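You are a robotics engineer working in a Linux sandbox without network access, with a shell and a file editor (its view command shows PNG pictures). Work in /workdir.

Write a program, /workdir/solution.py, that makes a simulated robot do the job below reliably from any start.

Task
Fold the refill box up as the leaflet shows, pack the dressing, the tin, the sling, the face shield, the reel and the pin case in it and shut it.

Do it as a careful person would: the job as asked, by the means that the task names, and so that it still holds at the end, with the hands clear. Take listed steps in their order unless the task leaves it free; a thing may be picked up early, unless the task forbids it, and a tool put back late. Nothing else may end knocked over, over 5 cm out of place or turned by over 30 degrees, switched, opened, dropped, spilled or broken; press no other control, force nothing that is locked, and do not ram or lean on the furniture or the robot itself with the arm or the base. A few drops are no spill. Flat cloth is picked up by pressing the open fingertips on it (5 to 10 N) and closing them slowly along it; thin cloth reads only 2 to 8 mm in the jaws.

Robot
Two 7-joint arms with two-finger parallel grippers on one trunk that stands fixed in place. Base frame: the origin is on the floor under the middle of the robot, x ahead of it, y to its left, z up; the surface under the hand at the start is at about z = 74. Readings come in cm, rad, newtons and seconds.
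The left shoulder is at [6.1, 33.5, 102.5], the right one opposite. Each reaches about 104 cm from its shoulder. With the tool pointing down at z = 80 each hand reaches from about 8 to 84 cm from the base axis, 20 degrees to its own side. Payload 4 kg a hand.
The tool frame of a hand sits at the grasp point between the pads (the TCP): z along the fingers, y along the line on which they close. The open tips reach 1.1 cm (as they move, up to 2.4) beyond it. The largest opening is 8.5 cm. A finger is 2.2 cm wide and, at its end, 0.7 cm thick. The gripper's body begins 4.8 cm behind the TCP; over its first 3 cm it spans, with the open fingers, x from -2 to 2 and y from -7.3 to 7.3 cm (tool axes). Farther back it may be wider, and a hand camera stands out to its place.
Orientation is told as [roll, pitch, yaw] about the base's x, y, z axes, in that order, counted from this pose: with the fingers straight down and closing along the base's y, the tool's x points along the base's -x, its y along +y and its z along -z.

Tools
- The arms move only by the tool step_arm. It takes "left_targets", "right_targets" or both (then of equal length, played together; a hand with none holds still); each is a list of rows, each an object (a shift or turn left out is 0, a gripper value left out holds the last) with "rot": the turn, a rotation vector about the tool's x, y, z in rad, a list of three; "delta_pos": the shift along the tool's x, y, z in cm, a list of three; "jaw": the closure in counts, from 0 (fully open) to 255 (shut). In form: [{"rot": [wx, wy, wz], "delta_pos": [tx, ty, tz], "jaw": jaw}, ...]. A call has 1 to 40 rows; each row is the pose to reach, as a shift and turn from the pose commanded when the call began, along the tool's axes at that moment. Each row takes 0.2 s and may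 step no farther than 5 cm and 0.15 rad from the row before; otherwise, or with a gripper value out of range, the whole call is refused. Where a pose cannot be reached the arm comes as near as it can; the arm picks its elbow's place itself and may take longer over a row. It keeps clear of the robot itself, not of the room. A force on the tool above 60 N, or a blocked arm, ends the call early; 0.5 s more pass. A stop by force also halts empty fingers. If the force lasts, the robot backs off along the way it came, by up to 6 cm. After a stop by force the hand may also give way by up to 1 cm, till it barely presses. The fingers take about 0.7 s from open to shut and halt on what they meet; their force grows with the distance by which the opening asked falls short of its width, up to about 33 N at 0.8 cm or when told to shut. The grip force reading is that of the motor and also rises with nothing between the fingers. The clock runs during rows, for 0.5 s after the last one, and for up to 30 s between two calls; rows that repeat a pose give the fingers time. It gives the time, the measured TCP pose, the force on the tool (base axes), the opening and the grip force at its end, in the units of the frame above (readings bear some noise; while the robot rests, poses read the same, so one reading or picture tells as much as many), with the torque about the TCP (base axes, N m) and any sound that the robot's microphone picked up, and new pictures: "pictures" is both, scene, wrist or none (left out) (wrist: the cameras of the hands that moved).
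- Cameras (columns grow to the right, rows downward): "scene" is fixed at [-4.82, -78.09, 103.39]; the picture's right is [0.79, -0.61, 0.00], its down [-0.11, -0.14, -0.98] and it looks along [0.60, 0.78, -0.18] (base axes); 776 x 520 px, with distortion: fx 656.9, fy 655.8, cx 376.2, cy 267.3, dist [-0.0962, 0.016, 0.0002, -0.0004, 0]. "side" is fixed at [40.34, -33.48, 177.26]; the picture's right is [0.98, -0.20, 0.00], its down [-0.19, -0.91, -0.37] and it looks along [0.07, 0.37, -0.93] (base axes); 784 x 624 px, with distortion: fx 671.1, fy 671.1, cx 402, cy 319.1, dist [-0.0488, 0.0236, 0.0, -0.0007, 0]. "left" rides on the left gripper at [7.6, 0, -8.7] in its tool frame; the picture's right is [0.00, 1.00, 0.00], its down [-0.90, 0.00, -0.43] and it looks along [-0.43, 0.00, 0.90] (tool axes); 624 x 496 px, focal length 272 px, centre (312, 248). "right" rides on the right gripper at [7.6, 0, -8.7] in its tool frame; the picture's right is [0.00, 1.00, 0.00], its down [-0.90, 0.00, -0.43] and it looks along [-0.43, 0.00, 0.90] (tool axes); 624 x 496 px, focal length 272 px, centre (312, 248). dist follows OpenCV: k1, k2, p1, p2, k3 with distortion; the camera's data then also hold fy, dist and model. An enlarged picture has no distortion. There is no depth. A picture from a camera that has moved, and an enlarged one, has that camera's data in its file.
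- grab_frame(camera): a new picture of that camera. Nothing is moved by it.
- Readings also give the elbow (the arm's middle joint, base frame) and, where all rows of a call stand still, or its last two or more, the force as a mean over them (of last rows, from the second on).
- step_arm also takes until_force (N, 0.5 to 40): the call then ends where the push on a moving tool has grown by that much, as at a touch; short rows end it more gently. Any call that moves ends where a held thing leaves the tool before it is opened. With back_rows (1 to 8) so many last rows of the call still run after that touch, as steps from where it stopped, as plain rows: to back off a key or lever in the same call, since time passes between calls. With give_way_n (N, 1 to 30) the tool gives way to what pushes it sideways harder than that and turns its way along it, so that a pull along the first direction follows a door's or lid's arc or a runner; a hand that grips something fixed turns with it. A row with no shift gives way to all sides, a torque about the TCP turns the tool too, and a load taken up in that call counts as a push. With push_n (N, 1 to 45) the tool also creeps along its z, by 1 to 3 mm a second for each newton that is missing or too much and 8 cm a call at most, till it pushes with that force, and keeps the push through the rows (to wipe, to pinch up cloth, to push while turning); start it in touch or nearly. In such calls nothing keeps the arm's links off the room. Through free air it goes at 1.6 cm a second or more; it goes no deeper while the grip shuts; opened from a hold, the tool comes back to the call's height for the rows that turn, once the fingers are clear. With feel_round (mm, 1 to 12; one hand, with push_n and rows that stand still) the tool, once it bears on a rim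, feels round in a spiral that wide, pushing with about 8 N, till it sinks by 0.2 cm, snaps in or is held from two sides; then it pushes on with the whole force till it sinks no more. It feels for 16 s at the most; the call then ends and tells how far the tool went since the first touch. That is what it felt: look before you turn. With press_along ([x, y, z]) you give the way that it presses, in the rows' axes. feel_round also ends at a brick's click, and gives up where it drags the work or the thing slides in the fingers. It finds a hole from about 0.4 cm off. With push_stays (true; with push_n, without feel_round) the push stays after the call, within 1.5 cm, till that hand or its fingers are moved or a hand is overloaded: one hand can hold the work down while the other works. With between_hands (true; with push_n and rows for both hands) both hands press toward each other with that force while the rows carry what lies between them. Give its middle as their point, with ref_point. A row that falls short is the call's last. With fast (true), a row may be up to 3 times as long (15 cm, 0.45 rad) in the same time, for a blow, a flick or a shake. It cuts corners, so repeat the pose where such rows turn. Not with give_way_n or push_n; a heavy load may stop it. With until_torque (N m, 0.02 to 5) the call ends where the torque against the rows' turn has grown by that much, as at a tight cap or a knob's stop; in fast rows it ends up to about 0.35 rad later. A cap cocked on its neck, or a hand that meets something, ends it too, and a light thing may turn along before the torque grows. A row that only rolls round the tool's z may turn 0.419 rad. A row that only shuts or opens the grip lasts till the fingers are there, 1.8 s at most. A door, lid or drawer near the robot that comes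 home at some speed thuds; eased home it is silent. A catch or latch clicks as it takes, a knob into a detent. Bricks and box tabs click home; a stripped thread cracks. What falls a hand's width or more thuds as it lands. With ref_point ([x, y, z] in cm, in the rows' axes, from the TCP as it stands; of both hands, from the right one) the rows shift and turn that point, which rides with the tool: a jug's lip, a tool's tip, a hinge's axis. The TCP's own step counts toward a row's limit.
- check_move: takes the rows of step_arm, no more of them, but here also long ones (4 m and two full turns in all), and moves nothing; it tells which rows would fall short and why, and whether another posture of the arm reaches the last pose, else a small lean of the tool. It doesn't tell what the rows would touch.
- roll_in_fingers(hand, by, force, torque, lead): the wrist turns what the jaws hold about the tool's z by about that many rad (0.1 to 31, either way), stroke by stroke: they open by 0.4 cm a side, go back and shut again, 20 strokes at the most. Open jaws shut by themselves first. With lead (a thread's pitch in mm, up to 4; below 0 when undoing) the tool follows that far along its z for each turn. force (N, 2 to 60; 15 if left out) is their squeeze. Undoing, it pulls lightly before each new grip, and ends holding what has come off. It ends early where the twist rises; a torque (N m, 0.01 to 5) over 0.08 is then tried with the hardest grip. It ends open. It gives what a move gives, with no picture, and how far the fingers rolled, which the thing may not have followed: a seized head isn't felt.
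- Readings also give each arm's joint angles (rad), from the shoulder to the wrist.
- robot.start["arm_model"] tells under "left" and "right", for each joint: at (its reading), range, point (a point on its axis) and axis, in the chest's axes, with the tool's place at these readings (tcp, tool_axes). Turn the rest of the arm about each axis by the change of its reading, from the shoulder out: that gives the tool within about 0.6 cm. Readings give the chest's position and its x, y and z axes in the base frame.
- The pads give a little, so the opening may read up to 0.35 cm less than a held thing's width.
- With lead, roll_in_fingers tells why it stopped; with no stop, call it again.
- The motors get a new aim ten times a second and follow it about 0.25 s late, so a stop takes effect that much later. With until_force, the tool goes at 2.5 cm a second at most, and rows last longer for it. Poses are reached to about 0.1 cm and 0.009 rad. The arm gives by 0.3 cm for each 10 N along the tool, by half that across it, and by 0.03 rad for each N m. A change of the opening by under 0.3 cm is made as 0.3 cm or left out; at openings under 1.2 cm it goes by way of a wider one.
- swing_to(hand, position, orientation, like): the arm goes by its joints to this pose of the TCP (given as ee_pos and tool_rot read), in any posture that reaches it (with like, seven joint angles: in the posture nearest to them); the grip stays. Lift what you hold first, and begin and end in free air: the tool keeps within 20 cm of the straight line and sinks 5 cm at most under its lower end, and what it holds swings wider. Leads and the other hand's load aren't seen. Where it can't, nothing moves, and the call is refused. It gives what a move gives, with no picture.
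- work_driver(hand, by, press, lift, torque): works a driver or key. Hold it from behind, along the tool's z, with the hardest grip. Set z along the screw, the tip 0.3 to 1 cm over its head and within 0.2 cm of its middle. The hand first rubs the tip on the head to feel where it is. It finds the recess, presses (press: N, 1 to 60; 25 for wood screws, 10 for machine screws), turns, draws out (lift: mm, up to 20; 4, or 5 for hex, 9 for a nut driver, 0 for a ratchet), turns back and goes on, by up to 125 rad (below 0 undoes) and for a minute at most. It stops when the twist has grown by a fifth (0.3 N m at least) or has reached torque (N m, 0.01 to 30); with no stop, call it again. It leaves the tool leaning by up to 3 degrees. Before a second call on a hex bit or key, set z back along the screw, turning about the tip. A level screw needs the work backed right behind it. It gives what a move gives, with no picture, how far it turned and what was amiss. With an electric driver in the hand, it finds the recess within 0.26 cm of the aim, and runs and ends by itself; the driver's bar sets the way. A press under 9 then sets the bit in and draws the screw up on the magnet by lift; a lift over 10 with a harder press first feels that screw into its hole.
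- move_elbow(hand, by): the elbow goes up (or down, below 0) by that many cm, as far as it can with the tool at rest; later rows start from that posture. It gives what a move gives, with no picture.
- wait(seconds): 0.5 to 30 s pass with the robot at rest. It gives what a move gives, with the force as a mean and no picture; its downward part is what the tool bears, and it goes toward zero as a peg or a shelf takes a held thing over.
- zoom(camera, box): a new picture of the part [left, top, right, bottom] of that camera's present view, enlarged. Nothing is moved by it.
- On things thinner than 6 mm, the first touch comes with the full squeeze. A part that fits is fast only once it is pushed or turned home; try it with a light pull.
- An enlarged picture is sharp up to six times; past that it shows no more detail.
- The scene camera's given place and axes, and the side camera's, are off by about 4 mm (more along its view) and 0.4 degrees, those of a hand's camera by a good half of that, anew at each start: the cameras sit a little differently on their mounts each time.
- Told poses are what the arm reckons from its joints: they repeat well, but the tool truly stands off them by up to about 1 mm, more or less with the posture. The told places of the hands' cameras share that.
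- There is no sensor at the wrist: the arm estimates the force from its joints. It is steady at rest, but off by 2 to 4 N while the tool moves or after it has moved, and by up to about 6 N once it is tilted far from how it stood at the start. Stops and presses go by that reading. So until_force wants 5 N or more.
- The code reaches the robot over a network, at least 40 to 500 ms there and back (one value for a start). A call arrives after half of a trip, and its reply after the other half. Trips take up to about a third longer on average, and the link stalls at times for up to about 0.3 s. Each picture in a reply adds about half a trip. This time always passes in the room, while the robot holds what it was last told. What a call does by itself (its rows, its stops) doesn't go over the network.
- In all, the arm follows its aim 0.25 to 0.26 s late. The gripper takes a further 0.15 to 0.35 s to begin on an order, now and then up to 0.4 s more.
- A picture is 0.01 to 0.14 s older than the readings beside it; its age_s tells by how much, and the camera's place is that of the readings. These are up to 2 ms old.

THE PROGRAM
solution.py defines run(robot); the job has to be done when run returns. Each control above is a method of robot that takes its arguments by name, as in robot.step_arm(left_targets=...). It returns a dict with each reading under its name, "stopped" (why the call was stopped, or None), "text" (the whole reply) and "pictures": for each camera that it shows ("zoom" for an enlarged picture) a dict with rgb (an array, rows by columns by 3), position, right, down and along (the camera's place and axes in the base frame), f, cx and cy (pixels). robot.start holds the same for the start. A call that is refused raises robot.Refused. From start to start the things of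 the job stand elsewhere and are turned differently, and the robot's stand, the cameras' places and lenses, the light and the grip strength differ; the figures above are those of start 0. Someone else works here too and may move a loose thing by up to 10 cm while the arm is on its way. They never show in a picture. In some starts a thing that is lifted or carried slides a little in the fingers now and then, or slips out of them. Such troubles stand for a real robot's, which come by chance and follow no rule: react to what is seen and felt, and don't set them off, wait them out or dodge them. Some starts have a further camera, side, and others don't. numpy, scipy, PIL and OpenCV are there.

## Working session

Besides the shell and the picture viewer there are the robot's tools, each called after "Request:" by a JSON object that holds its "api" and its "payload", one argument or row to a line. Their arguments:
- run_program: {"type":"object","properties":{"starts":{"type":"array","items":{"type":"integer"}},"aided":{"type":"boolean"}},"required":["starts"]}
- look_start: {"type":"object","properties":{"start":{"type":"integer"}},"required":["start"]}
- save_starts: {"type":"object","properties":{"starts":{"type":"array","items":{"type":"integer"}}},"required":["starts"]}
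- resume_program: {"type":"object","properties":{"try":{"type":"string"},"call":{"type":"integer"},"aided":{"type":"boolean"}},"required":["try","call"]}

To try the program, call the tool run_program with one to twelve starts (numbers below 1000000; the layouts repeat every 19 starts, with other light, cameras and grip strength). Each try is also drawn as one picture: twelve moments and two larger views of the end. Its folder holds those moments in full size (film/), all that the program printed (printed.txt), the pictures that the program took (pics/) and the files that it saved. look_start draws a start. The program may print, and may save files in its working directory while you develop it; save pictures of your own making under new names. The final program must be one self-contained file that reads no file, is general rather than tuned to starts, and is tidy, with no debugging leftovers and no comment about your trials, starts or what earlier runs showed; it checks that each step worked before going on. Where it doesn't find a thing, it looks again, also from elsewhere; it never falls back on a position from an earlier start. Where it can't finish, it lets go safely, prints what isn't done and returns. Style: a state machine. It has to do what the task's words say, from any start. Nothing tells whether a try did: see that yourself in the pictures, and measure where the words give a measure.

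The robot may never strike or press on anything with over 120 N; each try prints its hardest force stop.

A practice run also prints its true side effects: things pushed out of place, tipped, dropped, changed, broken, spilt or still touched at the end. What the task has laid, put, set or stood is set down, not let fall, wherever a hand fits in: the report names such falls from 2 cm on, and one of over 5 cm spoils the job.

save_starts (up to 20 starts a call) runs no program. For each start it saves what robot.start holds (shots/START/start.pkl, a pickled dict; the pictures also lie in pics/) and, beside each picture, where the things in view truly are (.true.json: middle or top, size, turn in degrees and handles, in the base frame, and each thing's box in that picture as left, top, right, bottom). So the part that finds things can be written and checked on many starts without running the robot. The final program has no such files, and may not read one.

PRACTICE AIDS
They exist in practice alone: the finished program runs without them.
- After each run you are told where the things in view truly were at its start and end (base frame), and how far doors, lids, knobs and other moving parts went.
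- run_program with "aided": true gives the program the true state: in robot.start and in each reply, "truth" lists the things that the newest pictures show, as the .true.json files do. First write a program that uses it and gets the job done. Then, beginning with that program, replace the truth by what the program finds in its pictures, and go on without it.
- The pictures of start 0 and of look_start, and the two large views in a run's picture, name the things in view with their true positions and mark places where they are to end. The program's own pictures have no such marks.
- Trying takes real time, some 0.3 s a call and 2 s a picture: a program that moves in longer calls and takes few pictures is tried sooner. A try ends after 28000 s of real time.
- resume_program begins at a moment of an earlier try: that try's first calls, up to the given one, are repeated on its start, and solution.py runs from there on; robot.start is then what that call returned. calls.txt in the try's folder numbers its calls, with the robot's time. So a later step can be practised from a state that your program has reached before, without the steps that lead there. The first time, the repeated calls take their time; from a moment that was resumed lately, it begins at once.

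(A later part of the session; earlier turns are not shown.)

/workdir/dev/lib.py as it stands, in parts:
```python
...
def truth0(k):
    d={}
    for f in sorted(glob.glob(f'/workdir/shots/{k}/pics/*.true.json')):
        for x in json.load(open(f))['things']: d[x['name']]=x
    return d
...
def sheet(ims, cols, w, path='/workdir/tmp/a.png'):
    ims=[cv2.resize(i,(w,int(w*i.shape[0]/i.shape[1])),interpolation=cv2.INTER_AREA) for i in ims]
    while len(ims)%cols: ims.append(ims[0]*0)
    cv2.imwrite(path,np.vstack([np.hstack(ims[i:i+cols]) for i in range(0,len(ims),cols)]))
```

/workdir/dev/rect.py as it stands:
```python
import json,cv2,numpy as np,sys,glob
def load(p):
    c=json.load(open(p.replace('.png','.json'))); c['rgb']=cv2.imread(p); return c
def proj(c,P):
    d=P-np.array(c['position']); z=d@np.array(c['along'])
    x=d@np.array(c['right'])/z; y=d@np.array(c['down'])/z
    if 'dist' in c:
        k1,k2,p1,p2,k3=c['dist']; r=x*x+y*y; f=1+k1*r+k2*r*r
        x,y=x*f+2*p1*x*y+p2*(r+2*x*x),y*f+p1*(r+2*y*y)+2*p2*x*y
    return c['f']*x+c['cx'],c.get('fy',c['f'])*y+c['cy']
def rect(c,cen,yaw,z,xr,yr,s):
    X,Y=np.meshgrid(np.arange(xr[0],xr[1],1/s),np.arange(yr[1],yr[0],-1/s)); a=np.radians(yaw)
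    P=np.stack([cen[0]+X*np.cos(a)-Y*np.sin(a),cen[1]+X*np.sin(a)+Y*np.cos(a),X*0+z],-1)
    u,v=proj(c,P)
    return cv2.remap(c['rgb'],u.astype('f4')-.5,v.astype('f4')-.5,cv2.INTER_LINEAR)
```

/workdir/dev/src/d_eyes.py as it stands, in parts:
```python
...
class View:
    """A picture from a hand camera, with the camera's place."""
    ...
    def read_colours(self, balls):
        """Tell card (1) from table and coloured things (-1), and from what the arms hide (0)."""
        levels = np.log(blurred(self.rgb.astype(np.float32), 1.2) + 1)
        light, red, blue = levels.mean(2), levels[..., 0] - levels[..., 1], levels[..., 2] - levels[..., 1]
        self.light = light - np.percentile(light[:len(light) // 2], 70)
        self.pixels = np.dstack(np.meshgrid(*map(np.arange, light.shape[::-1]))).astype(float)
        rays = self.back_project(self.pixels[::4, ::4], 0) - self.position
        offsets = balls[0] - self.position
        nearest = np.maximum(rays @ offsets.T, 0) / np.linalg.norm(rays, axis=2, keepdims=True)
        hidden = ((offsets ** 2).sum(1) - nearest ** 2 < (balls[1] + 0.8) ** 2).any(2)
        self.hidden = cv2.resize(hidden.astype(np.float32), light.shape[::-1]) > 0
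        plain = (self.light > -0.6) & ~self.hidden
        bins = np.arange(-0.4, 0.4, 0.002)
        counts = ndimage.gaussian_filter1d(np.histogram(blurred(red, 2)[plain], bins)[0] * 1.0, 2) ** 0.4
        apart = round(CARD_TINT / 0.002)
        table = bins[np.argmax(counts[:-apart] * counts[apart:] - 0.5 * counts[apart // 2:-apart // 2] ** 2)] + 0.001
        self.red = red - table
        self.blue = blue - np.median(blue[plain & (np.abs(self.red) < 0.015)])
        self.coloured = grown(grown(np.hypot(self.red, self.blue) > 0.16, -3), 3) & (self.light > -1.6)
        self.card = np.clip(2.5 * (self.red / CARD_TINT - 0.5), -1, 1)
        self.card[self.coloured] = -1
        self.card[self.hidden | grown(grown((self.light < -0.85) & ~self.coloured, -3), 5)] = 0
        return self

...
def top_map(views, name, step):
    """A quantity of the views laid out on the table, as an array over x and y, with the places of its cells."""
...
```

```bash
cd /workdir; cat dev/ops.py; cat dev/dbg2.py; cat dev/y.sh dev/f1.py dev/lib.py dev/l.sh dev/m.sh
```

```text
def bear(S, h, force, zero, against=0 * UP, point=None):
    h.rest = h.pose; point = h.pose.tips() if point is None else point
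    want = force * UP + against
    way = -unit(h.arm.give(h.joints, force * UP, point)[0] * vec(.38, .38, 1) + h.arm.give(h.joints, against, point)[0] * .5)
    h.follow([h.pose] * 6, push_n=float(-want @ way), push_stays=True, press_along=(h.pose.R.T @ way).tolist())
    S.show('   bear %s' % way, h); h.zero = zero; h.point = point

def hold(S, h, box, x, y, toward, lean, width=OPEN, force=36, z=0, against=0 * UP):
    toward = unit(toward); across = np.cross(UP, toward)
    P = box.place([tips_at(vec(x, y, z + 1.5 + 1.1 * sin(lean)), leaning(toward, lean), across, width)])[0]
    if P.R[2, 0] < 0: P = P.flipped()
    h.travel([P], either_way=False); S.show('hold: room=%.1f q=%s' % (h.planned, h.joints), h)
    zero = h.force
    h.feel(-3 * UP, 6); S.show('  touch %s' % box.to_local(h.measured().tips()), h)
    bear(S, h, force, zero, against)

def release(h, up=3):
    if getattr(h, 'rest', None):
        log('   release', h.force, h.measured().p - h.rest.p)
        here = h.measured(); h.pose = Pose(h.against(here, h.force - h.zero, h.point).p, h.rest.R, here.width)
        try: h.follow([Pose(here.p, h.rest.R, here.width), Pose(here.p + up * UP, h.rest.R, here.width)])
        except Trouble as e: log(e)
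        log('   released', h.measured().p - h.pose.p); h.rest = None; h.pose = h.measured(); return
    try: h.follow([h.pose.shifted(up * UP)])
    except Trouble as e: log(e)
    h.pose = h.measured()

def park(h, box):
    s = 1 if h.side == 'left' else -1
    p = h.pose.p; h.follow([Pose(vec(p[0], p[1], max(p[2], TABLE + 13)), h.pose.R, h.pose.width), Pose(vec(np.clip(p[0], 40, 55), box.y + s * 24, TABLE + 16), h.pose.R, h.pose.width)])

def lift(S, h, box, hinge, out, L, want, first=40, extra=(), back=True):
    z = leaning(out, 4)
    def at(x, zz, w=OPEN, s=0 * UP): return box.place([finger_at(hinge + out * x + UP * zz + s, z, out, w)])[0]
    h.travel([at(L + .8, 1.2), at(L * cos(first), L * sin(first))] + [f(at) for f in extra]); S.show('lift: room=%.1f q=%s' % (h.planned, h.joints), h)
    p0 = h.pose
    h.feel(-2.2 * UP); z0 = 1.2 + (h.pose.p - p0.p)[2] + .02
    x = L - .085 * want
    for i in range(4):
        h.follow([at(x, z0)] * 2); f = h.force @ box.axes @ out
        e = L + .8 + (box.axes.T @ (h.measured().p - p0.p)) @ out
        S.show('  z0=%.2f pre=%.2f e=%.2f f=%.1f' % (z0, L - x, e - L, f), h)
        if f > want - 1.5: break
        x -= min(.7, (want - f) * .12)
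    d = e - L
    h.follow([at(x - L + L * cos(a), z0 + L * sin(a) - a / 200) for a in np.linspace(0, first, int(first / 11) + 2)[1:]]); S.show('  first', h)
    if back: h.follow([at(L * cos(first) + d + 1, z0 + L * sin(first)), at(e + .5, z0 + 1.2), at(e + .4, z0 + .1)])
    return at, d, z0

def crease(S, h, box, hinge, out, L, want, over=180, dwell=8, slide=0 * UP, narrow=OPEN):
    r2 = L - .9 if L < 5 else 4
    at, d, z0 = lift(S, h, box, hinge, out, L, want, extra=[lambda at: at(-r2 / 2, r2, narrow, slide * .6), lambda at: at(-r2, .4, narrow, slide)])
    arc = lambda r, a: at(r * cos(a) + d * .5, r * sin(a) + z0 + .25, narrow, slide * np.clip((a - 96) / 40, 0, 1))
    h.follow([at(L * cos(a) + d - .7, z0 + max(.1, L * sin(a) - 1.0), np.interp(a, [50, 90], [OPEN, narrow])) for a in (15, 26, 37, 48, 59, 70, 80, 90)]
             + [arc(r2, a) for a in np.linspace(112, over, 6)] + [arc(r2, over)] * dwell); S.show('  over', h)
    h.follow([arc(r2, a) for a in np.linspace(over, 70, 4)[1:]] + [arc(r2 + 3, 70)]); S.show('  back')

def side(S, h, box, sx, y, back=True):
    L = 5.0
    at, d, z0 = lift(S, h, box, vec(sx * 10.66, y, 0), sx * EX, L, 13, extra=[lambda at: at(0, 4)])
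    h.follow([at(L * cos(a) + d - .7, z0 + max(.1, L * sin(a) - 1.0)) for a in (15, 26, 37, 48, 59, 70)] + [at(d + .4, 4)] + [at(d - .3, 4)] * 3); S.show('  up', h)
    if back: h.follow([at(d + 4.6, 3.6), at(d + 4.6, 9)]); S.show('  back')

def preroll(S, h, box):
    L = 5.05
    at, d, z0 = lift(S, h, box, vec(0, -12.9, 0), -EY, L, 12, first=50, extra=[lambda at: at(-3.6, .5, 4)])
    F = lambda y, z, lean=4, w=4: box.place([finger_at(vec(0, y - d, z + z0), leaning(-EY, lean), -EY, w)])[0]
    h.follow([at(L * cos(a) + d - .7, z0 + max(.1, L * sin(a) - 1.0), np.interp(a, [37, 80], [OPEN, 4])) for a in (15, 26, 37, 48, 59, 70, 80)]
             + [F(-12.2, 4.0), F(-11, 3.6), F(-10, 2.8), F(-9.5, 1.8), F(-9.3, 1.0)] + [F(-9.3, .2)] * 10); S.show('  p3', h)
    h.follow([F(-9.5, 2), F(-11.5, 4), F(-14.5, 4.5), F(-15, 8, w=OPEN)]); S.show('  back')

def fwset(S, h, box):
    at, d, z0 = lift(S, h, box, vec(-2.5, -7.66, 0), -EY, 5.2, 12, first=68, back=False)
    h.follow([at(6.5, 4), at(7, 9)]); S.show('  set', h)

def straddle(S, h, box):
    along = unit(-UP + EX * .27 - EY * .25)
    P = lambda z: box.place([finger_at(vec(11.3, 2.5, z), along, EX, 8)])[0]
    h.follow([P(3.6)], step=.7, angle=.06); S.show('  straddle', h)
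    h.feel(-2.5 * UP, 7); S.show('  touch %s' % box.to_local(h.measured().tips()), h)
    h.press(35); S.show('  held %s' % box.to_local(h.measured().tips()), h)

def corner(box, x, y, z, theta, lean, w):
    u = vec(cos(theta), -sin(theta), 0); v = np.cross(UP, u)
    return box.place([finger_at(vec(x, y, z) - 1.1 * v, leaning(u, lean), u, w)])[0]

def diagonal(S, h, box):
    C = lambda *a: corner(box, *a)
    sn = lambda: S.snap(box.to_base(vec(-5, -6, 3)), 70)
    a = [C(-11.0, -13.3, 1.0, 60, 9, OPEN), C(-10.0, -13.3, 1.0, 60, 9, OPEN), C(-8.6, -13.3, 1.8, 60, 9, OPEN), C(-7.2, -13.3, 2.1, 60, 9, OPEN), C(-6.2, -13.3, 2.1, 60, 9, OPEN), C(-6.2, -13.3, 1.2, 60, 9, OPEN)]
    b = [C(-6.2, -7.66 - 5.3 * cos(t) + .3, 5.0 * sin(t) - 1.4, 60, np.interp(t, [30, 90], [9, 0]), OPEN) for t in np.linspace(32, 90, 7)]
    c = [C(-6.2, -7.5, 3.5, 60, 22, OPEN), C(-5, -7.5, 3.5, 90, 24, OPEN)]
    d = [C(-5, -7.5, z, 90, l, w) for z, l, w in ((3.7, 28, 4.6), (2.3, 19, 3.9), (2.0, 8, 2.5), (2.0, 0, 1.4))]
    h.travel(a + b + c + d); S.show('diag: room=%.1f q=%s' % (h.planned, h.joints), h); sn()
    h.follow(a[1:], step=1); S.show(' a', h); sn()
    h.follow(b, step=1); S.show(' b', h); sn()
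    h.follow(c[:1], angle=.07); S.show(' c1', h); sn()
    h.follow(c[1:]); S.show(' c2', h)
    for i, q in enumerate(d):
        h.follow(smooth(h.pose, q, 5) + [q]); S.show(' d%d' % i, h); sn()

def smooth(a, b, n):
    b = b if b.R[:, 1] @ a.R[:, 1] > 0 else b.flipped()
    spin = rotvec(a.R.T @ b.R)
    return [Pose(a.p + (b.p - a.p) * t, a.R @ turn(spin * t), a.width + (b.width - a.width) * t) for t in np.arange(1, n + 1) / n]

def raise_lid(S, h, box):
    at, d, z0 = lift(S, h, box, vec(0, 12.56, 0), EY, 14.45, 10, first=45, back=False)

def fork(box, bw, ld, r, lean, w=4, x=0):
    phi = bw + ld
    P = vec(x, 7.66 + 4.9 * cos(bw) + r * cos(phi) + .15 * sin(phi), .15 + 4.9 * sin(bw) + r * sin(phi) - .15 * cos(phi))
    along = leaning(EY, lean); upper = vec(0, -cos(lean), sin(lean))
    s = np.sign(upper @ vec(0, -sin(phi), cos(phi)))
    Q = box.place([tips_at(P - 1.1 * upper * s, along, EX, w)])[0]
    return Q if Q.R[2, 0] > 0 else Q.flipped()

def rim(S, h, box, lean=50, force=15):
    Q = box.place([tips_at(vec(0, -7.3 + 1.1 * cos(lean), 6.5 + 1.1 * sin(lean)), leaning(-EY, lean), EX, 4)])[0]
    h.travel([Q]); zero = h.force
    h.feel(-3 * UP, 6); S.show('  touch %s' % box.to_local(h.measured().tips()), h); bear(S, h, force, zero)

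def flap(S, h, box, over=102):
    L = 4.1
    at, d, z0 = lift(S, h, box, vec(0, 26.85, 0), EY, L, 13)
    h.follow([at(L * cos(a) + d - .7, z0 + max(.1, L * sin(a) - 1.0)) for a in (15, 26, 37, 48, 59, 70, 80)] + [at(3 * cos(over) + .15 + d * .5, 3)] * 9); S.show('  over', h)
    h.follow([at(3.2, 2.5), at(3.2, 6)]); S.show('  back')

def backwall(S, h, box):
    def G(phi, lean, w, r=19.2):
        along = leaning(-EY, lean)
        return box.place([tips_at(vec(0, 7.66 + r * cos(phi), .15 + r * sin(phi)) - 1.5 * along, along, EY, w)])[0]
    up = [G(p, max(0, (p - 20) * .68), 0) for p in (10, 20, 30, 40, 50, 60, 70, 80, 90, 97)]
    P = [G(0, 0, 7).shifted(5 * UP), G(0, 0, 7)] + up
    h.travel(P); S.show('above room=%.1f' % h.planned, h)
    h.follow([P[1]], step=2); h.follow([G(0, 0, 0)] * 6); S.show('pinch', h)
    h.follow(up + up[-1:] * 8, step=2, carrying=True); S.show(' up', h)
    h.follow([G(p, (p - 35) * .8, 0) for p in (85, 70, 55)], step=2); S.show(' down', h)
    h.follow([G(55, 16, 5)] * 3 + [G(55, 16, 5).shifted(6 * UP)]); S.show(' off', h)

def shut(S, L, R, box):
    sn = lambda: S.snap(box.to_base(vec(0, -2, 6)), 90)
    def push(bw, ld, r, lean):
        phi = bw + ld; along = leaning(EY, lean); rear = vec(0, cos(lean), -sin(lean))
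        P = vec(0, 7.66 + 4.9 * cos(bw) + min(r, 14.4) * cos(phi) + .15 * sin(phi), .15 + 4.9 * sin(bw) + min(r, 14.4) * sin(phi) - .15 * cos(phi))
        P = P + along * max(0, r - 14.4) + rear * .75 * (phi < 180 - lean)
        return box.place([finger_at(P, along, -EY, OPEN)])[0]
    cage = lambda lean, y=7.87: box.place([finger_at(vec(0, y, 3.8), leaning(EY, lean), EY, OPEN)])[0]
    def T(y, z, lean=35): return box.place([tips_at(vec(0, y - 1.1 * cos(lean), z - 1.1 * sin(lean)), leaning(-EY, lean), EX, 4)])[0]
    def edge(bw, ld, r, lean, roll=0):
        phi = bw + ld; along = leaning(EY, lean); rear = vec(0, cos(lean), -sin(lean))
        P = vec(0, 7.66 + 4.9 * cos(bw) + min(r, 14.4) * cos(phi) + .15 * sin(phi), .15 + 4.9 * sin(bw) + min(r, 14.4) * sin(phi) - .15 * cos(phi))
        return box.place([tips_at(P + along * max(0, r - 14.4) + rear * 1.1, along, EX * cos(roll) + rear * sin(roll), .6)])[0]
    P = [edge(22, 0, 16.8, 12).shifted(box.axes @ EY * 1.5), edge(22, 2, 16.8, 12), edge(38, 4, 16.8, 12), edge(55, 7, 16.6, 12), edge(72, 10, 12.5, 16), edge(88, 13, 11.5, 20), edge(90, 25, 10, 26)]
    Q = [edge(90, 30, 9.5, 28, 45), edge(90, 35, 9, 30, 90)]
    Q += smooth(Q[-1], push(90, 40, 8.5, 33), 8)
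    C = [push(90, 52, 7.8, 35), cage(35), cage(33)]
    L.travel(P + Q + C + [cage(10)], height=19); S.show('L room %.1f' % L.planned, L)
    L.follow(P[1:], step=2); S.show(' p', L)
    L.follow(Q, step=1); S.show(' rolled', L)
    L.follow(C, step=1); S.show(' caged', L); sn()
    release(R, .25); R.shift(-7 * R.pose.R[:, 2]); S.show(' R off', L)
    R.follow([T(-12, 12), T(-8.2, 11)]); S.show(' R over', R)
    for y, z in ((-7.7, 9.3), (-7.0, 8.4), (-5.7, 7.8)):
        R.follow([T(y, z)], step=.6); S.show(' tuck', L, R)
    sn()
    L.follow([cage(27.5)], angle=.04); S.show(' L71', L, R)
    R.follow([T(-5.9, 6.8)], step=.6); S.show(' tuck', L, R)
    L.follow([cage(22)], angle=.04); S.show(' L76', L, R); sn()
    R.follow([T(-9, 7.5), T(-16, 14)], step=2); S.show(' away', L)
    for lean in (15, 9, 6):
        L.follow([cage(lean)], angle=.04); S.show(' lean%d' % lean, L)
    S.wait(seconds=6); sn()
    L.shift(box.axes @ vec(0, .5, .8), step=.3); S.show('up1', L); L.shift(vec(0, 0, 1), step=.3); S.show('up2', L); L.shift(vec(0, 0, 8), step=1); S.show('free', L); sn()
    S.wait(seconds=10); L.shift(UP); S.show('later', L)


# ---- development only
import pickle, base64, traceback
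np.set_printoptions(precision=2, suppress=True, linewidth=200)
_log = open('log.txt', 'w')
def log(*a): print(*a, file=_log, flush=True)
TRUE_NAME = lambda n: n.replace('near', 'left').replace('far', 'right').replace('flap', 'lid flap').replace('wing', 'lid wing')
class Spy:
    def __init__(s, robot, n=0):
        s.r = robot; s.start = robot.start; s.Refused = robot.Refused; s.n = n; s.truth = robot.start.get('truth'); s.last = dict(robot.start); s.known = {}; s.note(); s.cams = {}
        if 'arm_model' not in s.start: s.start = {**s.start, **MODEL}
    def note(s):
        for x in s.truth or []: s.known[x['name'].replace('refill box ', '')] = dict(x, n=s.n)
    def __getattr__(s, name):
        def f(**kw):
            r = getattr(s.r, name)(**kw); s.n += 1; s.last.update(r); s.reply = r
            if r.get('truth'): s.truth = r['truth']; s.note()
            ex = [l for l in r['text'].split('\n') if not l.startswith(('time', 'left_', 'right_', 'chest', 'left joints', 'right joints')) and 'times; it has' not in l and 'force on the tool changed' not in l and l.strip() and name not in ('zoom', 'grab_frame')]
            if ex: log('      (%d %s)' % (s.n, name), ' / '.join(ex)[:200])
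            return r
        return f
    def angles(s):
        if 'refill box' not in s.known: return ''
        ab = lambda k: ''.join(w[0] for w in k.split()).upper(); b = s.known['refill box']
        t = ' '.join(f"{ab(k)}={v['now']:.0f}" for k, v in sorted(s.known.items()) if 'now' in v and abs(v['now']) > .5 and v['n'] >= b['n'])
        return t + f" box={b['centre'][0]},{b['centre'][1]},{b['yaw']:.0f}" + (f",z{b['centre'][2]},t{b['tilt']}" if b['tilt'] else '')
    def show(s, tag, *hands):
        log(f"[{s.n}] {tag} t={s.last['time']:.0f}", *(f"|{h.side[0]} e={h.measured().p - h.pose.p} F={h.force} w={h.opening:.2f}" for h in hands), s.angles())
    def snap(s, P, half=65, cam='scene'):
        if cam not in s.cams: s.cams[cam] = (s.r.start.get('pictures') or {}).get(cam) or s.grab_frame(camera=cam)['pictures'][cam]
        c = s.cams[cam]; d = P - np.array(c['position']); z = d @ c['along']; u = c['f'] * (d @ c['right']) / z + c['cx']; v = c['f'] * (d @ c['down']) / z + c['cy']
        H, Wd = c['rgb'].shape[:2]; hv = half * H / Wd; u = np.clip(u, half, Wd - half); v = np.clip(v, hv, H - hv)
        s.zoom(camera=cam, box=[int(u - half), int(v - hv), int(u + half), int(v + hv)])
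VERBOSE = True
_follow = Hand.follow
def follow(self, poses, *a, **k):
    try: return _follow(self, poses, *a, **k)
    finally:
        if VERBOSE: self.robot.show('  ' + '/'.join(f.name for f in traceback.extract_stack()[-3:-1]), self)
Hand.follow = follow
_agree = agreement
def agreement(*a):
    r = _agree(*a); Debug.agreed = r
    if r[0] < .88 or r[1] < 200: log('     weak fit %.2f %d' % r, vec(a[1].x, a[1].y, a[1].yaw))
    return r
def plain(x):
    if isinstance(x, Hand): return ('#hand', x.side)
    if isinstance(x, (Frame, Pose, Table)): return ('#' + type(x).__name__, plain(x.__dict__))
    if isinstance(x, dict): return {k: plain(v) for k, v in x.items()}
    if isinstance(x, (list, tuple)): return type(x)(plain(v) for v in x)
    return x
def unplain(x, job):
    if isinstance(x, tuple) and x and isinstance(x[0], str) and x[0].startswith('#'):
        if x[0] == '#hand': return getattr(job, x[1])
        o = object.__new__(globals()[x[0][1:]]); o.__dict__.update(unplain(x[1], job)); return o
    if isinstance(x, dict): return {k: unplain(v, job) for k, v in x.items()}
    if isinstance(x, (list, tuple)): return type(x)(unplain(v, job) for v in x)
    return x
class Debug(Job):
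    def picture(self, hand):
        v = super().picture(hand); S = self.robot; p = dict(S.reply['pictures'][hand.side]); p['rgb'] = cv2.imencode('.png', p['rgb'])[1]
        pickle.dump(dict(picture=p, side=hand.side, error=np.median(self.camera_errors[hand.side] or [np.zeros(4)], axis=0), balls=hand.other.balls(), pose=plain(hand.measured()), opening=hand.opening,
                         box=self.box and (self.box.x, self.box.y, self.box.yaw), angles=dict(self.angles), known=S.known, by=[f.name for f in traceback.extract_stack()[-4:-1]]), open('v%03d.pkl' % S.n, 'wb'))
        return v
    def locate(self, views, free=()):
        super().locate(views, free); S = self.robot; t = S.known.get('refill box'); b = self.box
        log(f'[{S.n}] LOOK', vec(b.x, b.y, b.yaw), 'err', vec(b.x - t['centre'][0], b.y - t['centre'][1], b.yaw - t['yaw']) if t else '', '%.2f %d' % self.agreed,
            *(f"{n}={self.angles[n]:.0f}({S.known.get(TRUE_NAME(n), {}).get('now', np.nan):.0f})" for n in free))
    def save(self, state):
        skip = ('robot', 'left', 'right', 'readings', 'arm', 'other', 'kin')
        d = {k: plain({a: b for a, b in o.__dict__.items() if a not in skip}) for k, o in (('job', self), ('left', self.left), ('right', self.right))}
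        pickle.dump(dict(d, state=state, n=self.robot.n, known=self.robot.known), open('s%03d.pkl' % self.robot.n, 'wb'))
        self.robot.show('STATE ' + state)
    def load(self, blob):
        d = pickle.loads(base64.b64decode(blob))
        for k, o in (('job', self), ('left', self.left), ('right', self.right)): o.__dict__.update(unplain(d[k], self))
        self.robot.n = d['n']; self.robot.known = {**d['known'], **self.robot.known}
        return d['state']
#!/bin/bash
cd /workdir; dev/mk.sh dev/src/[a-e]_*.py dev/model.py dev/dbg2.py "$@"
def run(robot):
    j = Debug(Spy(robot)); j.survey(); log(j.camera_errors)
import glob
for f in sorted(glob.glob('/workdir/dev/src/[a-d]_*.py')): exec(compile(open(f).read(), f, 'exec'))
import pickle, json, sys
np.set_printoptions(precision=2, suppress=True, linewidth=200)
def truth0(k):
    d={}
    for f in sorted(glob.glob(f'/workdir/shots/{k}/pics/*.true.json')):
        for x in json.load(open(f))['things']: d[x['name']]=x
    return d
def overlay(v, solids=(), ch='card'):
    a=np.clip(v.rgb*200/np.percentile(v.rgb,90),0,255).astype('u1')[...,::-1].copy()
    b=cv2.cvtColor(np.clip(getattr(v,ch)*120+128,0,255).astype('u1'),cv2.COLOR_GRAY2BGR)
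    for s in solids:
        h=cv2.convexHull(np.round(np.clip(v.project(s),-3000,3000)*16).astype(np.int32))
        cv2.polylines(b,[h],True,(0,0,255),1,cv2.LINE_AA,4)
    return np.hstack([a,b])
def sheet(ims, cols, w, path='/workdir/tmp/a.png'):
    ims=[cv2.resize(i,(w,int(w*i.shape[0]/i.shape[1])),interpolation=cv2.INTER_AREA) for i in ims]
    while len(ims)%cols: ims.append(ims[0]*0)
    cv2.imwrite(path,np.vstack([np.hstack(ims[i:i+cols]) for i in range(0,len(ims),cols)]))
#!/bin/bash
cd /workdir; d=$(ls -d runs/* | tail -1); cut -c1-${1:-190} $d/log.txt | sed 's/e=\[0. 0. 0.\] //g; s/  */ /g'; ls $d/pics/*zoom.png >/dev/null 2>&1 && python3 dev/sheet.py - 'pics/*zoom.png' ${2:-3} ${3:-520}; date
#!/bin/bash
cd /workdir; dev/l.sh 300 ${1:-3} ${2:-520} | sed 's/FW=\(89\|90\)?* //; s/IW=9[0-9]?* //; s/[LR]S=89?* //g; s/WT=8[0-9]?* //; s/[LR][BF]E=[0-9?]* //g; s/[LR]LW=95?* //g'
```

```bash
cd /workdir; for f in e11 e12 e13 e21 e23; do echo "#### $f"; cat dev/$f.py; done; cat dev/mk.sh; cat dev/sheet.py; head -c 600 dev/model.py; ls runs | tail -30
```

```text
#### e11
def run(robot):
    S = Spy(robot); L, R = hands(S); box = S.frame()
    ear = lambda h, sx, sy: crease(S, h, S.frame(), vec(sx * (13.8 if sy > 0 else 12.9), sy * 7.33, 0), sy * EY, 5.78, 8, over=172, dwell=0, narrow=5)
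    park(L, box)
    hold(S, R, box, -1.5, -1.5, vec(-.6, -.8, 0), 30, width=6)
    ear(L, 1, -1); ear(L, 1, 1); ear(L, -1, 1)
    park(L, box); release(R); park(R, box)
    hold(S, L, S.frame(), 3, 4.5, vec(.4, 1, 0), 30, width=5)
    ear(R, -1, -1)
    preroll(S, R, S.frame())
    fwset(S, R, S.frame())
    side(S, R, S.frame(), -1, -1)
    park(R, box); release(L); park(L, box)
    hold(S, R, S.frame(), -6, -1, vec(-1, -.3, 0), 20, width=5)
    side(S, L, S.frame(), 1, 2.5, back=False)
    straddle(S, L, S.frame())
    release(R)
    diagonal(S, R, S.frame())
#### e12
def run(robot):
    S = Spy(robot); L, R = hands(S); box = S.frame(); h = R
    C = lambda *a: corner(box, *a)
    sn = lambda: S.snap(box.to_base(vec(-5, -6, 3)), 70)
    h.follow([C(-6.2, -7.5, 3.7, 60, 25, OPEN), C(-5, -7.5, 3.7, 90, 38, OPEN)], angle=.1); S.show(' c', h)
    d = [C(-5, -7.5, z, 90, l, w) for z, l, w in ((3.7, 40, 4.8), (3.2, 25, 4.2), (2.5, 15, 3.6), (2.0, 6, 2.4), (2.0, 0, 1.5), (2.0, 0, 1.1), (2, 0, .8))]
    for i, q in enumerate(d):
        h.follow(smooth(h.pose, q, 5) + [q]); S.show(' d%d' % i, h)
        if i > 1: sn()
    h.follow([C(-5, -8.2, 2.2, 90, 0, 3)] * 3); S.show(' open', h)
    h.shift(8 * UP); S.show(' up', h); sn()
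#### e13
def run(robot):
    S = Spy(robot); L, R = hands(S); box = Frame(51.5, 19.05, 0); h = R
    C = lambda *a: corner(box, *a)
    sn = lambda: S.snap(box.to_base(vec(-5, -6, 3)), 70)
    h.pose.width = 0
    d = [C(-5, -7.45, z, 90, l, w) for z, l, w in ((1.8, 0, 0), (1.8, 6, 0), (1.8, 12, 0), (1.5, 6, 0), (1.2, 0, 0), (.8, 0, 0))]
    for i, q in enumerate(d):
        h.follow(smooth(h.pose, q, 3) + [q]); S.show(' d%d g=%.0f' % (i, S.last['right_grasp_force']), h)
    sn()
    h.follow([C(-5, -8.6, 1.7, 90, 0, 3)] * 3); S.show(' open', h)
    h.shift(8 * UP); S.show(' up', h); sn()
    L.pose.width = OPEN
    release(L); L.shift(vec(2, 0, 8)); S.show(' free', L); S.snap(box.to_base(vec(0, 0, 3)), 110, 'side')
#### e21
def run(robot):
    S = Spy(robot); L, R = hands(S); box = Frame(50.4, 19.2, -1)
    park(L, box)
    hold(S, R, box, 0, 15, vec(0, -1, 0), 34, width=5)
    crease(S, L, S.frame(), vec(10.2, 21.8, 0), EX, 4.1, 13, narrow=5)
    crease(S, L, S.frame(), vec(-10.2, 21.8, 0), -EX, 4.1, 13, narrow=5)
    flap(S, L, S.frame())
    L.shift(8 * UP); release(R); R.shift(10 * UP)
    rim(S, R, S.frame())
    backwall(S, L, S.frame())
    S.snap(box.to_base(vec(0, 8, 8)), 130)
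#### e23
def run(robot):
    S = Spy(robot); L, R = hands(S); box = Frame(51.3, 19.2, -2)
    sn = lambda: S.snap(box.to_base(vec(0, -2, 6)), 90)
    cage = lambda lean, y=7.87: box.place([finger_at(vec(0, y, 3.8), leaning(EY, lean), EY, OPEN)])[0]
    def T(y, z, lean=35): return box.place([tips_at(vec(0, y - 1.1 * cos(lean), z - 1.1 * sin(lean)), leaning(-EY, lean), EX, 4)])[0]
    log('camera dirs', box.axes.T @ L.pose.R[:, 0], box.axes.T @ R.pose.R[:, 0], gap(L.arm.balls(L.pose, L.joints), R.arm.balls(R.pose, R.joints)))
    log(R.room([T(-6, 6.4, 25)]))
    R.follow([T(-6.0, 6.5, 25)], step=.6, angle=.06); S.show(' tuck', L, R)
    for lean, y in ((22, -6.0), (19, -6.15), (16, -6.35)):
        R.follow([T(y, 6.5, 25)], step=.6)
        L.follow([cage(lean)], angle=.04); S.show(' lean%d' % lean, L, R)
    sn()
    R.follow([T(-9, 7.5), T(-16, 14)], step=2); S.show(' away', L)
    for lean in (12, 9, 6):
        L.follow([cage(lean)], angle=.04); S.show(' lean%d' % lean, L)
    S.wait(seconds=6); sn()
    L.shift(box.axes @ vec(0, .5, .8), step=.3); S.show('up1', L); L.shift(vec(0, 0, 1), step=.3); S.show('up2', L); L.shift(vec(0, 0, 8), step=1); S.show('free', L); sn()
    S.wait(seconds=10); L.shift(UP); S.show('later', L)
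#!/bin/bash
cd /workdir; cat "$@" > solution.py; python3 -c "import ast;ast.parse(open('/workdir/solution.py').read())"
import sys,glob,cv2,numpy as np
d=sys.argv[1] if len(sys.argv)>1 and sys.argv[1]!='-' else sorted(glob.glob('/workdir/runs/*'))[-1]
pat=sys.argv[2] if len(sys.argv)>2 else 'pics/*zoom.png'
cols=int(sys.argv[3]) if len(sys.argv)>3 else 3
w=int(sys.argv[4]) if len(sys.argv)>4 else 520
fs=sorted(glob.glob(d+'/'+pat))
if len(sys.argv)>5: fs=eval('fs['+sys.argv[5]+']')
ims=[]
for f in fs:
    im=cv2.imread(f); im=cv2.convertScaleAbs(im,alpha=min(2.5,215/np.percentile(im,97)))
    im=cv2.resize(im,(w,int(w*im.shape[0]/im.shape[1])),interpolation=cv2.INTER_AREA); cv2.putText(im,f.split('/')[-1][:-4],(3,14),0,.5,(0,0,255),1); ims.append(im)
H=max(i.shape[0] for i in ims); ims=[np.pad(i,((0,H-i.shape[0]),(0,0),(0,0))) for i in ims]
while len(ims)%cols: ims.append(ims[0]*0)
cv2.imwrite('/workdir/tmp/b.png',np.vstack([np.hstack(ims[i:i+cols]) for i in range(0,len(ims),cols)]))
MODEL = {'arm_model': {'left': {'at': [0.13055, 0.60511, -0.53477, 1.30114, 0.30421, 1.31633, 2.47802], 'range': [[-3.05433, 3.05433], [-2.19911, 2.19911], [-3.05433, 3.05433], [0.03491, 2.53073], [-3.05433, 3.05433], [-2.04204, 2.04204], [-3.05433, 3.05433]], 'point': [[6.0, 33.0, -12.84], [6.07, 33.53, 0.0], [18.02, 32.61, 17.3], [29.55, 30.54, 34.79], [45.1, 17.62, 29.71], [53.17, 11.29, 27.04], [53.15, 11.29, 10.29]], 'axis': [[0.0, 0.0, -1.0], [0.1302, 0.9915, 0.0], [0.5639, -0.0741, 0.8225], [0.5277, 0.7985, -0.2899], [0.7625, -0.5956, -0.2525], [0.6155, 0.7881, -0.0001], [-0.0007, 0.000024_start10
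025_start10
026_start10
027_start10
028_start10
029_start10
030_start10
031_start10
032_start10
033_start10
034_start10
035_start10
036_start10
037_start10
038_start10
039_start10
040_start10
041_start10
042_start0
042_start1
042_start14
042_start15
042_start16
042_start17
042_start18
042_start2
042_start3
042_start5
042_start6
042_start8
```

View /workdir/start0/pics/000_scene.png

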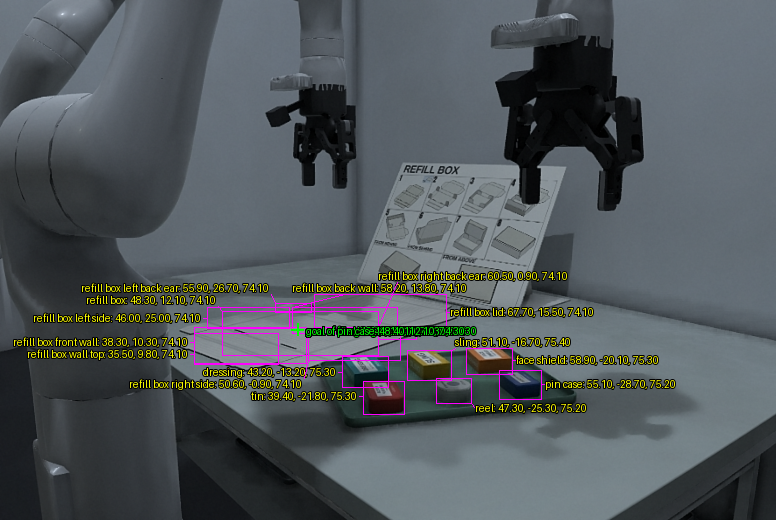

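View /workdir/start0/pics/000_side.png

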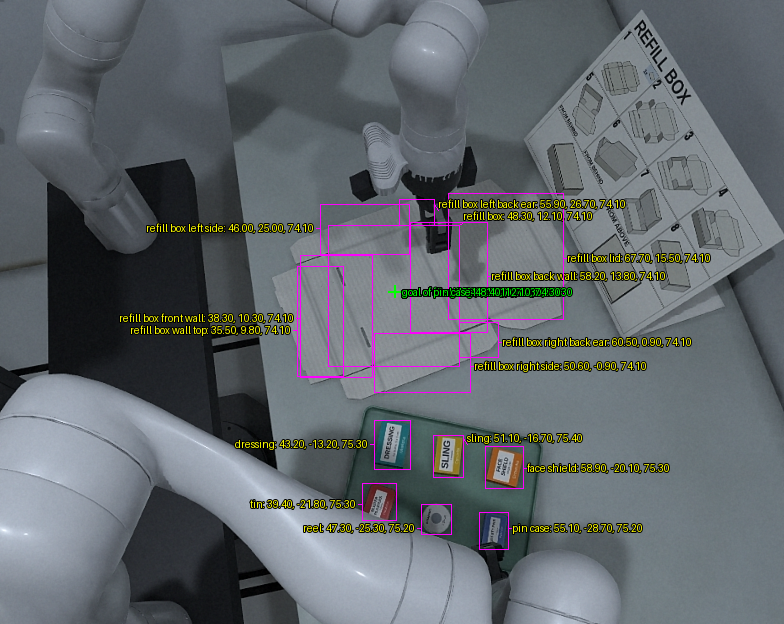

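```bash
cd /workdir; cat > tmp/t1.py <<'EOF'
exec(open('dev/lib.py').read())
def load(f):
    d=pickle.load(open(f,'rb')); p=dict(d['picture']); p['rgb']=cv2.imdecode(p['rgb'],1)
    return View(p,d['error']).read_colours(d['balls']),d
ims=[]
for k in (0,1,6,8,16,18):
    for f in sorted(glob.glob(f'runs/042_start{k}/v*.pkl')):
        v,d=load(f)
        a=np.clip(v.rgb*200/np.percentile(v.rgb,90),0,255).astype('u1')[...,::-1].copy()
        cv2.putText(a,f[9:],(3,14),0,.6,(0,0,255),1); ims.append(a)
        print(f, v.position, v.axes[:,2])
sheet(ims,4,400)
EOF
python3 tmp/t1.py
```

```text
runs/042_start0/v003.pkl [ 48.35  19.94 112.33] [ 0.43  0.   -0.9 ]
runs/042_start0/v005.pkl [ 26.41  19.94 116.37] [ 0.43  0.   -0.9 ]
runs/042_start1/v003.pkl [ 48.42  19.89 112.82] [ 0.43 -0.   -0.9 ]
runs/042_start1/v005.pkl [ 26.4   19.85 116.75] [ 0.43 -0.   -0.9 ]
runs/042_start6/v003.pkl [ 48.51  20.1  112.97] [ 0.43 -0.   -0.9 ]
runs/042_start6/v005.pkl [ 26.45  20.07 117.  ] [ 0.43 -0.   -0.9 ]
runs/042_start8/v003.pkl [ 48.75  20.09 112.28] [ 0.43 -0.   -0.9 ]
runs/042_start8/v005.pkl [ 26.83  20.   116.27] [ 0.43 -0.   -0.9 ]
runs/042_start16/v003.pkl [ 48.38  19.95 112.48] [ 0.43  0.   -0.9 ]
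runs/042_start16/v005.pkl [ 26.42  19.93 116.47] [ 0.43  0.   -0.9 ]
runs/042_start18/v003.pkl [ 48.46  20.07 112.67] [ 0.43 -0.   -0.9 ]
runs/042_start18/v005.pkl [ 26.46  20.12 116.62] [ 0.43 -0.   -0.9 ]
```

View /workdir/tmp/a.png

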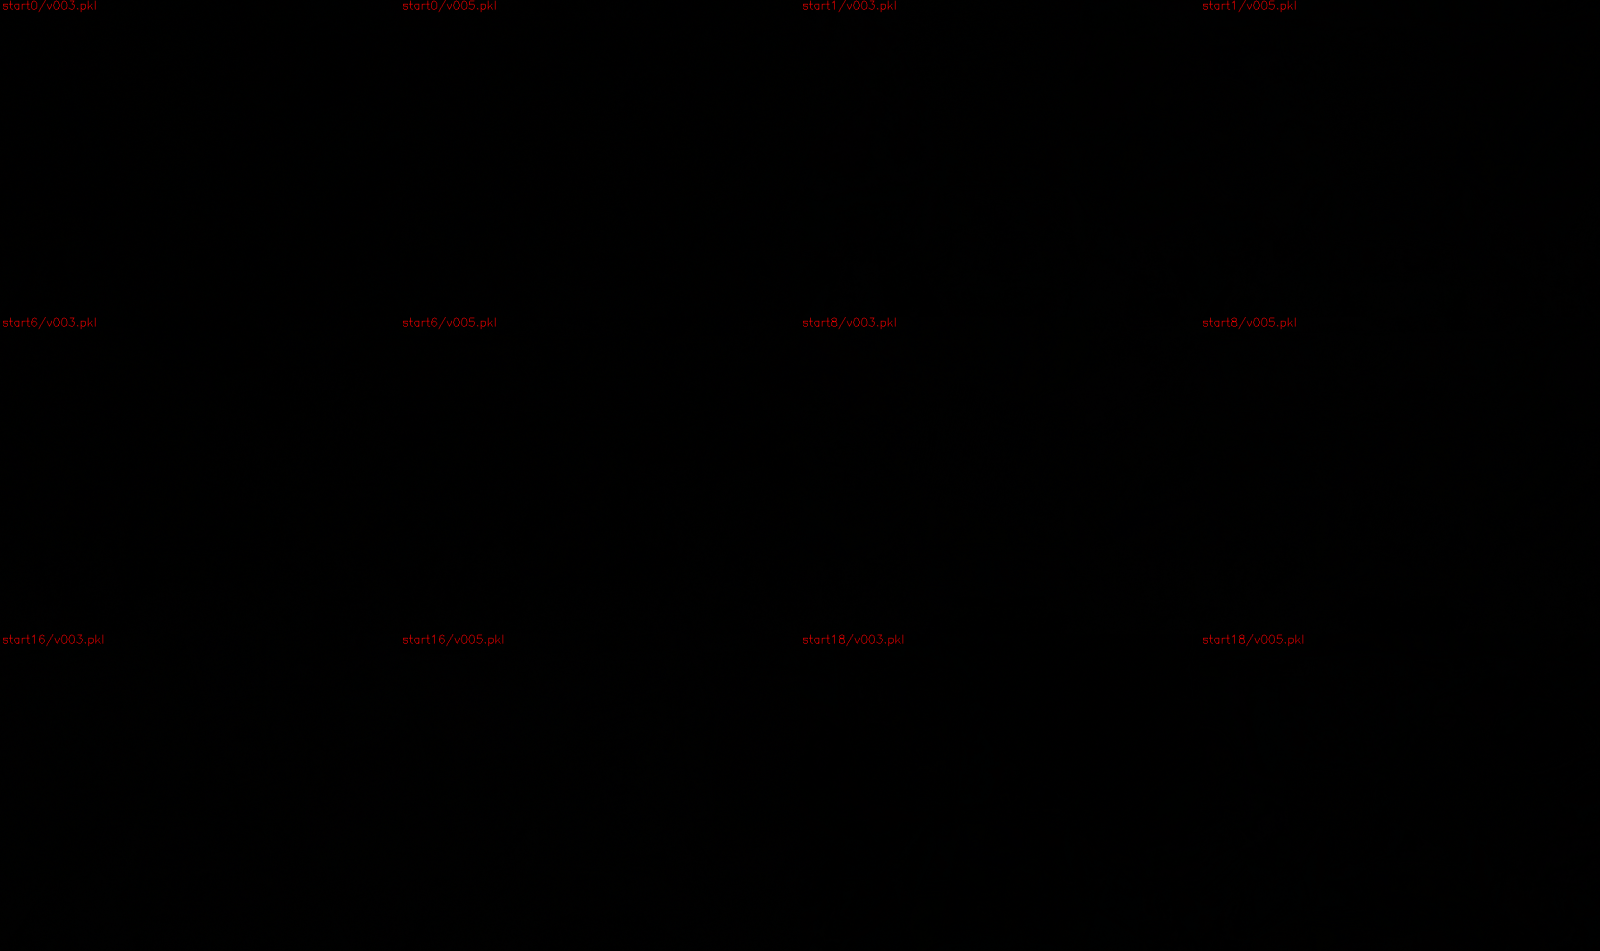

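```bash
cd /workdir; sed -i 's/v.rgb\*200\//v.rgb*200.\//' dev/lib.py; cat >> dev/lib.py <<'EOF'
def load(f):
    d=pickle.load(open(f,'rb')); p=dict(d['picture']); p['rgb']=cv2.imdecode(p['rgb'],1)
    return View(p,d['error']).read_colours(d['balls']),d
def bright(v): return np.clip(v.rgb*200./np.percentile(v.rgb,90),0,255).astype('u1')[...,::-1].copy()
EOF
cat > tmp/t1.py <<'EOF'
exec(open('dev/lib.py').read())
ims=[]
for k in (0,1,6,8,16,18):
    for f in sorted(glob.glob(f'runs/042_start{k}/v*.pkl')):
        v,d=load(f)
        a=bright(v)
        cv2.putText(a,f[9:],(3,14),0,.6,(0,0,255),1); ims.append(a)
sheet(ims,4,400)
EOF
python3 tmp/t1.py
```

```text
(no output)
```

View /workdir/tmp/a.png

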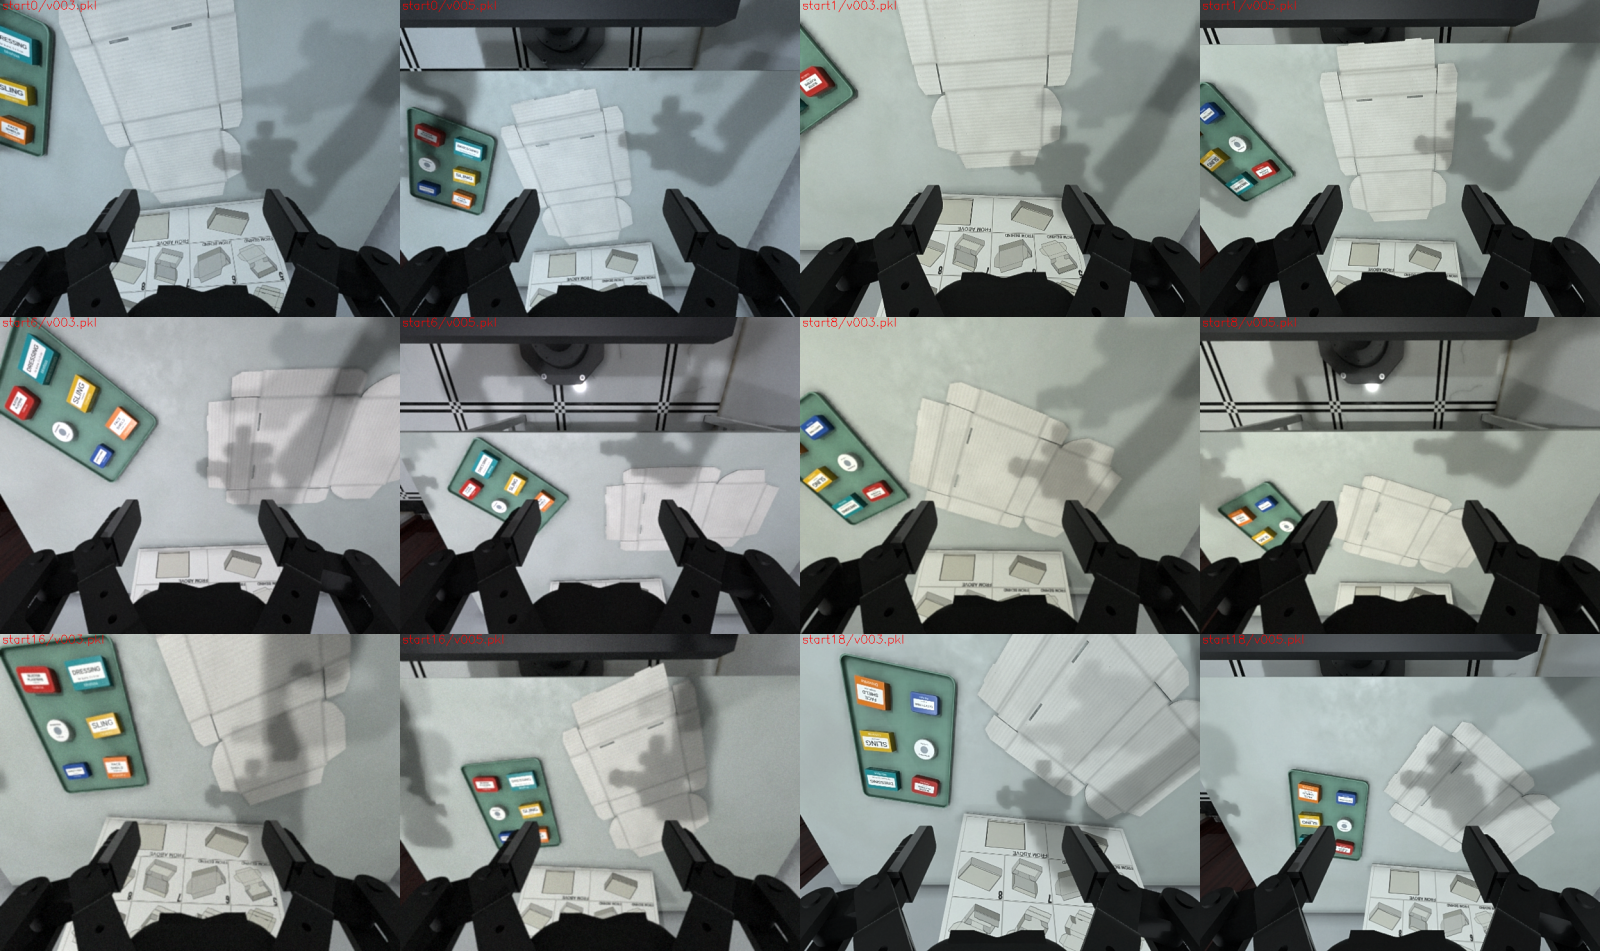

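```bash
cd /workdir; cat > tmp/t2.py <<'EOF'
exec(open('dev/lib.py').read())
ims=[]
for k in (0,1,2,3,5,6,8,14,15,16,17,18):
    vs=[load(f)[0] for f in sorted(glob.glob(f'runs/042_start{k}/v*.pkl'))]
    card,P=top_map(vs,'card',.5); col,_=top_map(vs,'coloured',.5); li,_=top_map(vs,'light',.5)
    a=np.dstack([col*255,np.clip(128+card*120,0,255),np.clip(200+li*200,0,255)]).astype('u1')[::-1,::-1].copy()
    a=cv2.resize(a,None,fx=2,fy=2)
    for x in range(10,101,10): cv2.putText(a,str(x),(0,int((105-x)*4)+4),0,.35,(255,255,255),1)
    cv2.putText(a,str(k),(40,24),0,.8,(255,255,255),2); ims.append(a)
sheet(ims,4,420)
EOF
python3 tmp/t2.py; python3 -c "
exec(open('dev/lib.py').read())
t=truth0(0)
print([k for k in t]); print({k:v for k,v in t.items() if 'box' not in k})"; cat dev/layouts.py | head -40
```

```text
['refill box', 'dressing', 'refill box inside', 'tin', 'sling', 'face shield', 'reel', 'pin case', 'refill box back wall', 'refill box right side', 'refill box right back ear', 'refill box front wall', 'refill box lid', 'refill box left side', 'refill box left back ear', 'refill box wall top']
{'dressing': {'name': 'dressing', 'centre': [43.2, -13.2, 75.3], 'size': [6.6, 4.4, 1.8], 'yaw': 68.0, 'tilt': 0, 'foot_top_z': [74.4, 76.2], 'box': [374, 420, 410, 469]}, 'tin': {'name': 'tin', 'centre': [39.4, -21.8, 75.3], 'size': [5.8, 4.0, 1.8], 'yaw': 61.0, 'tilt': 0, 'foot_top_z': [74.4, 76.2], 'box': [362, 483, 396, 520]}, 'sling': {'name': 'sling', 'centre': [51.1, -16.7, 75.4], 'size': [5.6, 3.8, 2.0], 'yaw': 71.0, 'tilt': 0, 'foot_top_z': [74.4, 76.4], 'box': [433, 435, 463, 477]}, 'face shield': {'name': 'face shield', 'centre': [58.9, -20.1, 75.3], 'size': [5.0, 4.6, 1.9], 'yaw': 63.0, 'tilt': 0, 'foot_top_z': [74.4, 76.3], 'box': [485, 446, 523, 488]}, 'reel':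 {'name': 'reel', 'centre': [47.3, -25.3, 75.2], 'size': [4.2, 4.2, 1.7], 'yaw': 64.0, 'tilt': 0, 'foot_top_z': [74.4, 76.1], 'box': [421, 504, 451, 534]}, 'pin case': {'name': 'pin case', 'centre': [55.1, -28.7, 75.2], 'size': [5.0, 3.4, 1.7], 'yaw': 67.0, 'tilt': 0, 'foot_top_z': [74.4, 76.1], 'box': [479, 512, 508, 549]}}
import sys; sys.path.insert(0,'/workdir/dev')
from rect import *
def truth(k):
    d={}
    for f in sorted(glob.glob(f'/workdir/shots/{k}/pics/*.true.json')):
        for x in json.load(open(f))['things']: d[x['name']]=x
    return d
```

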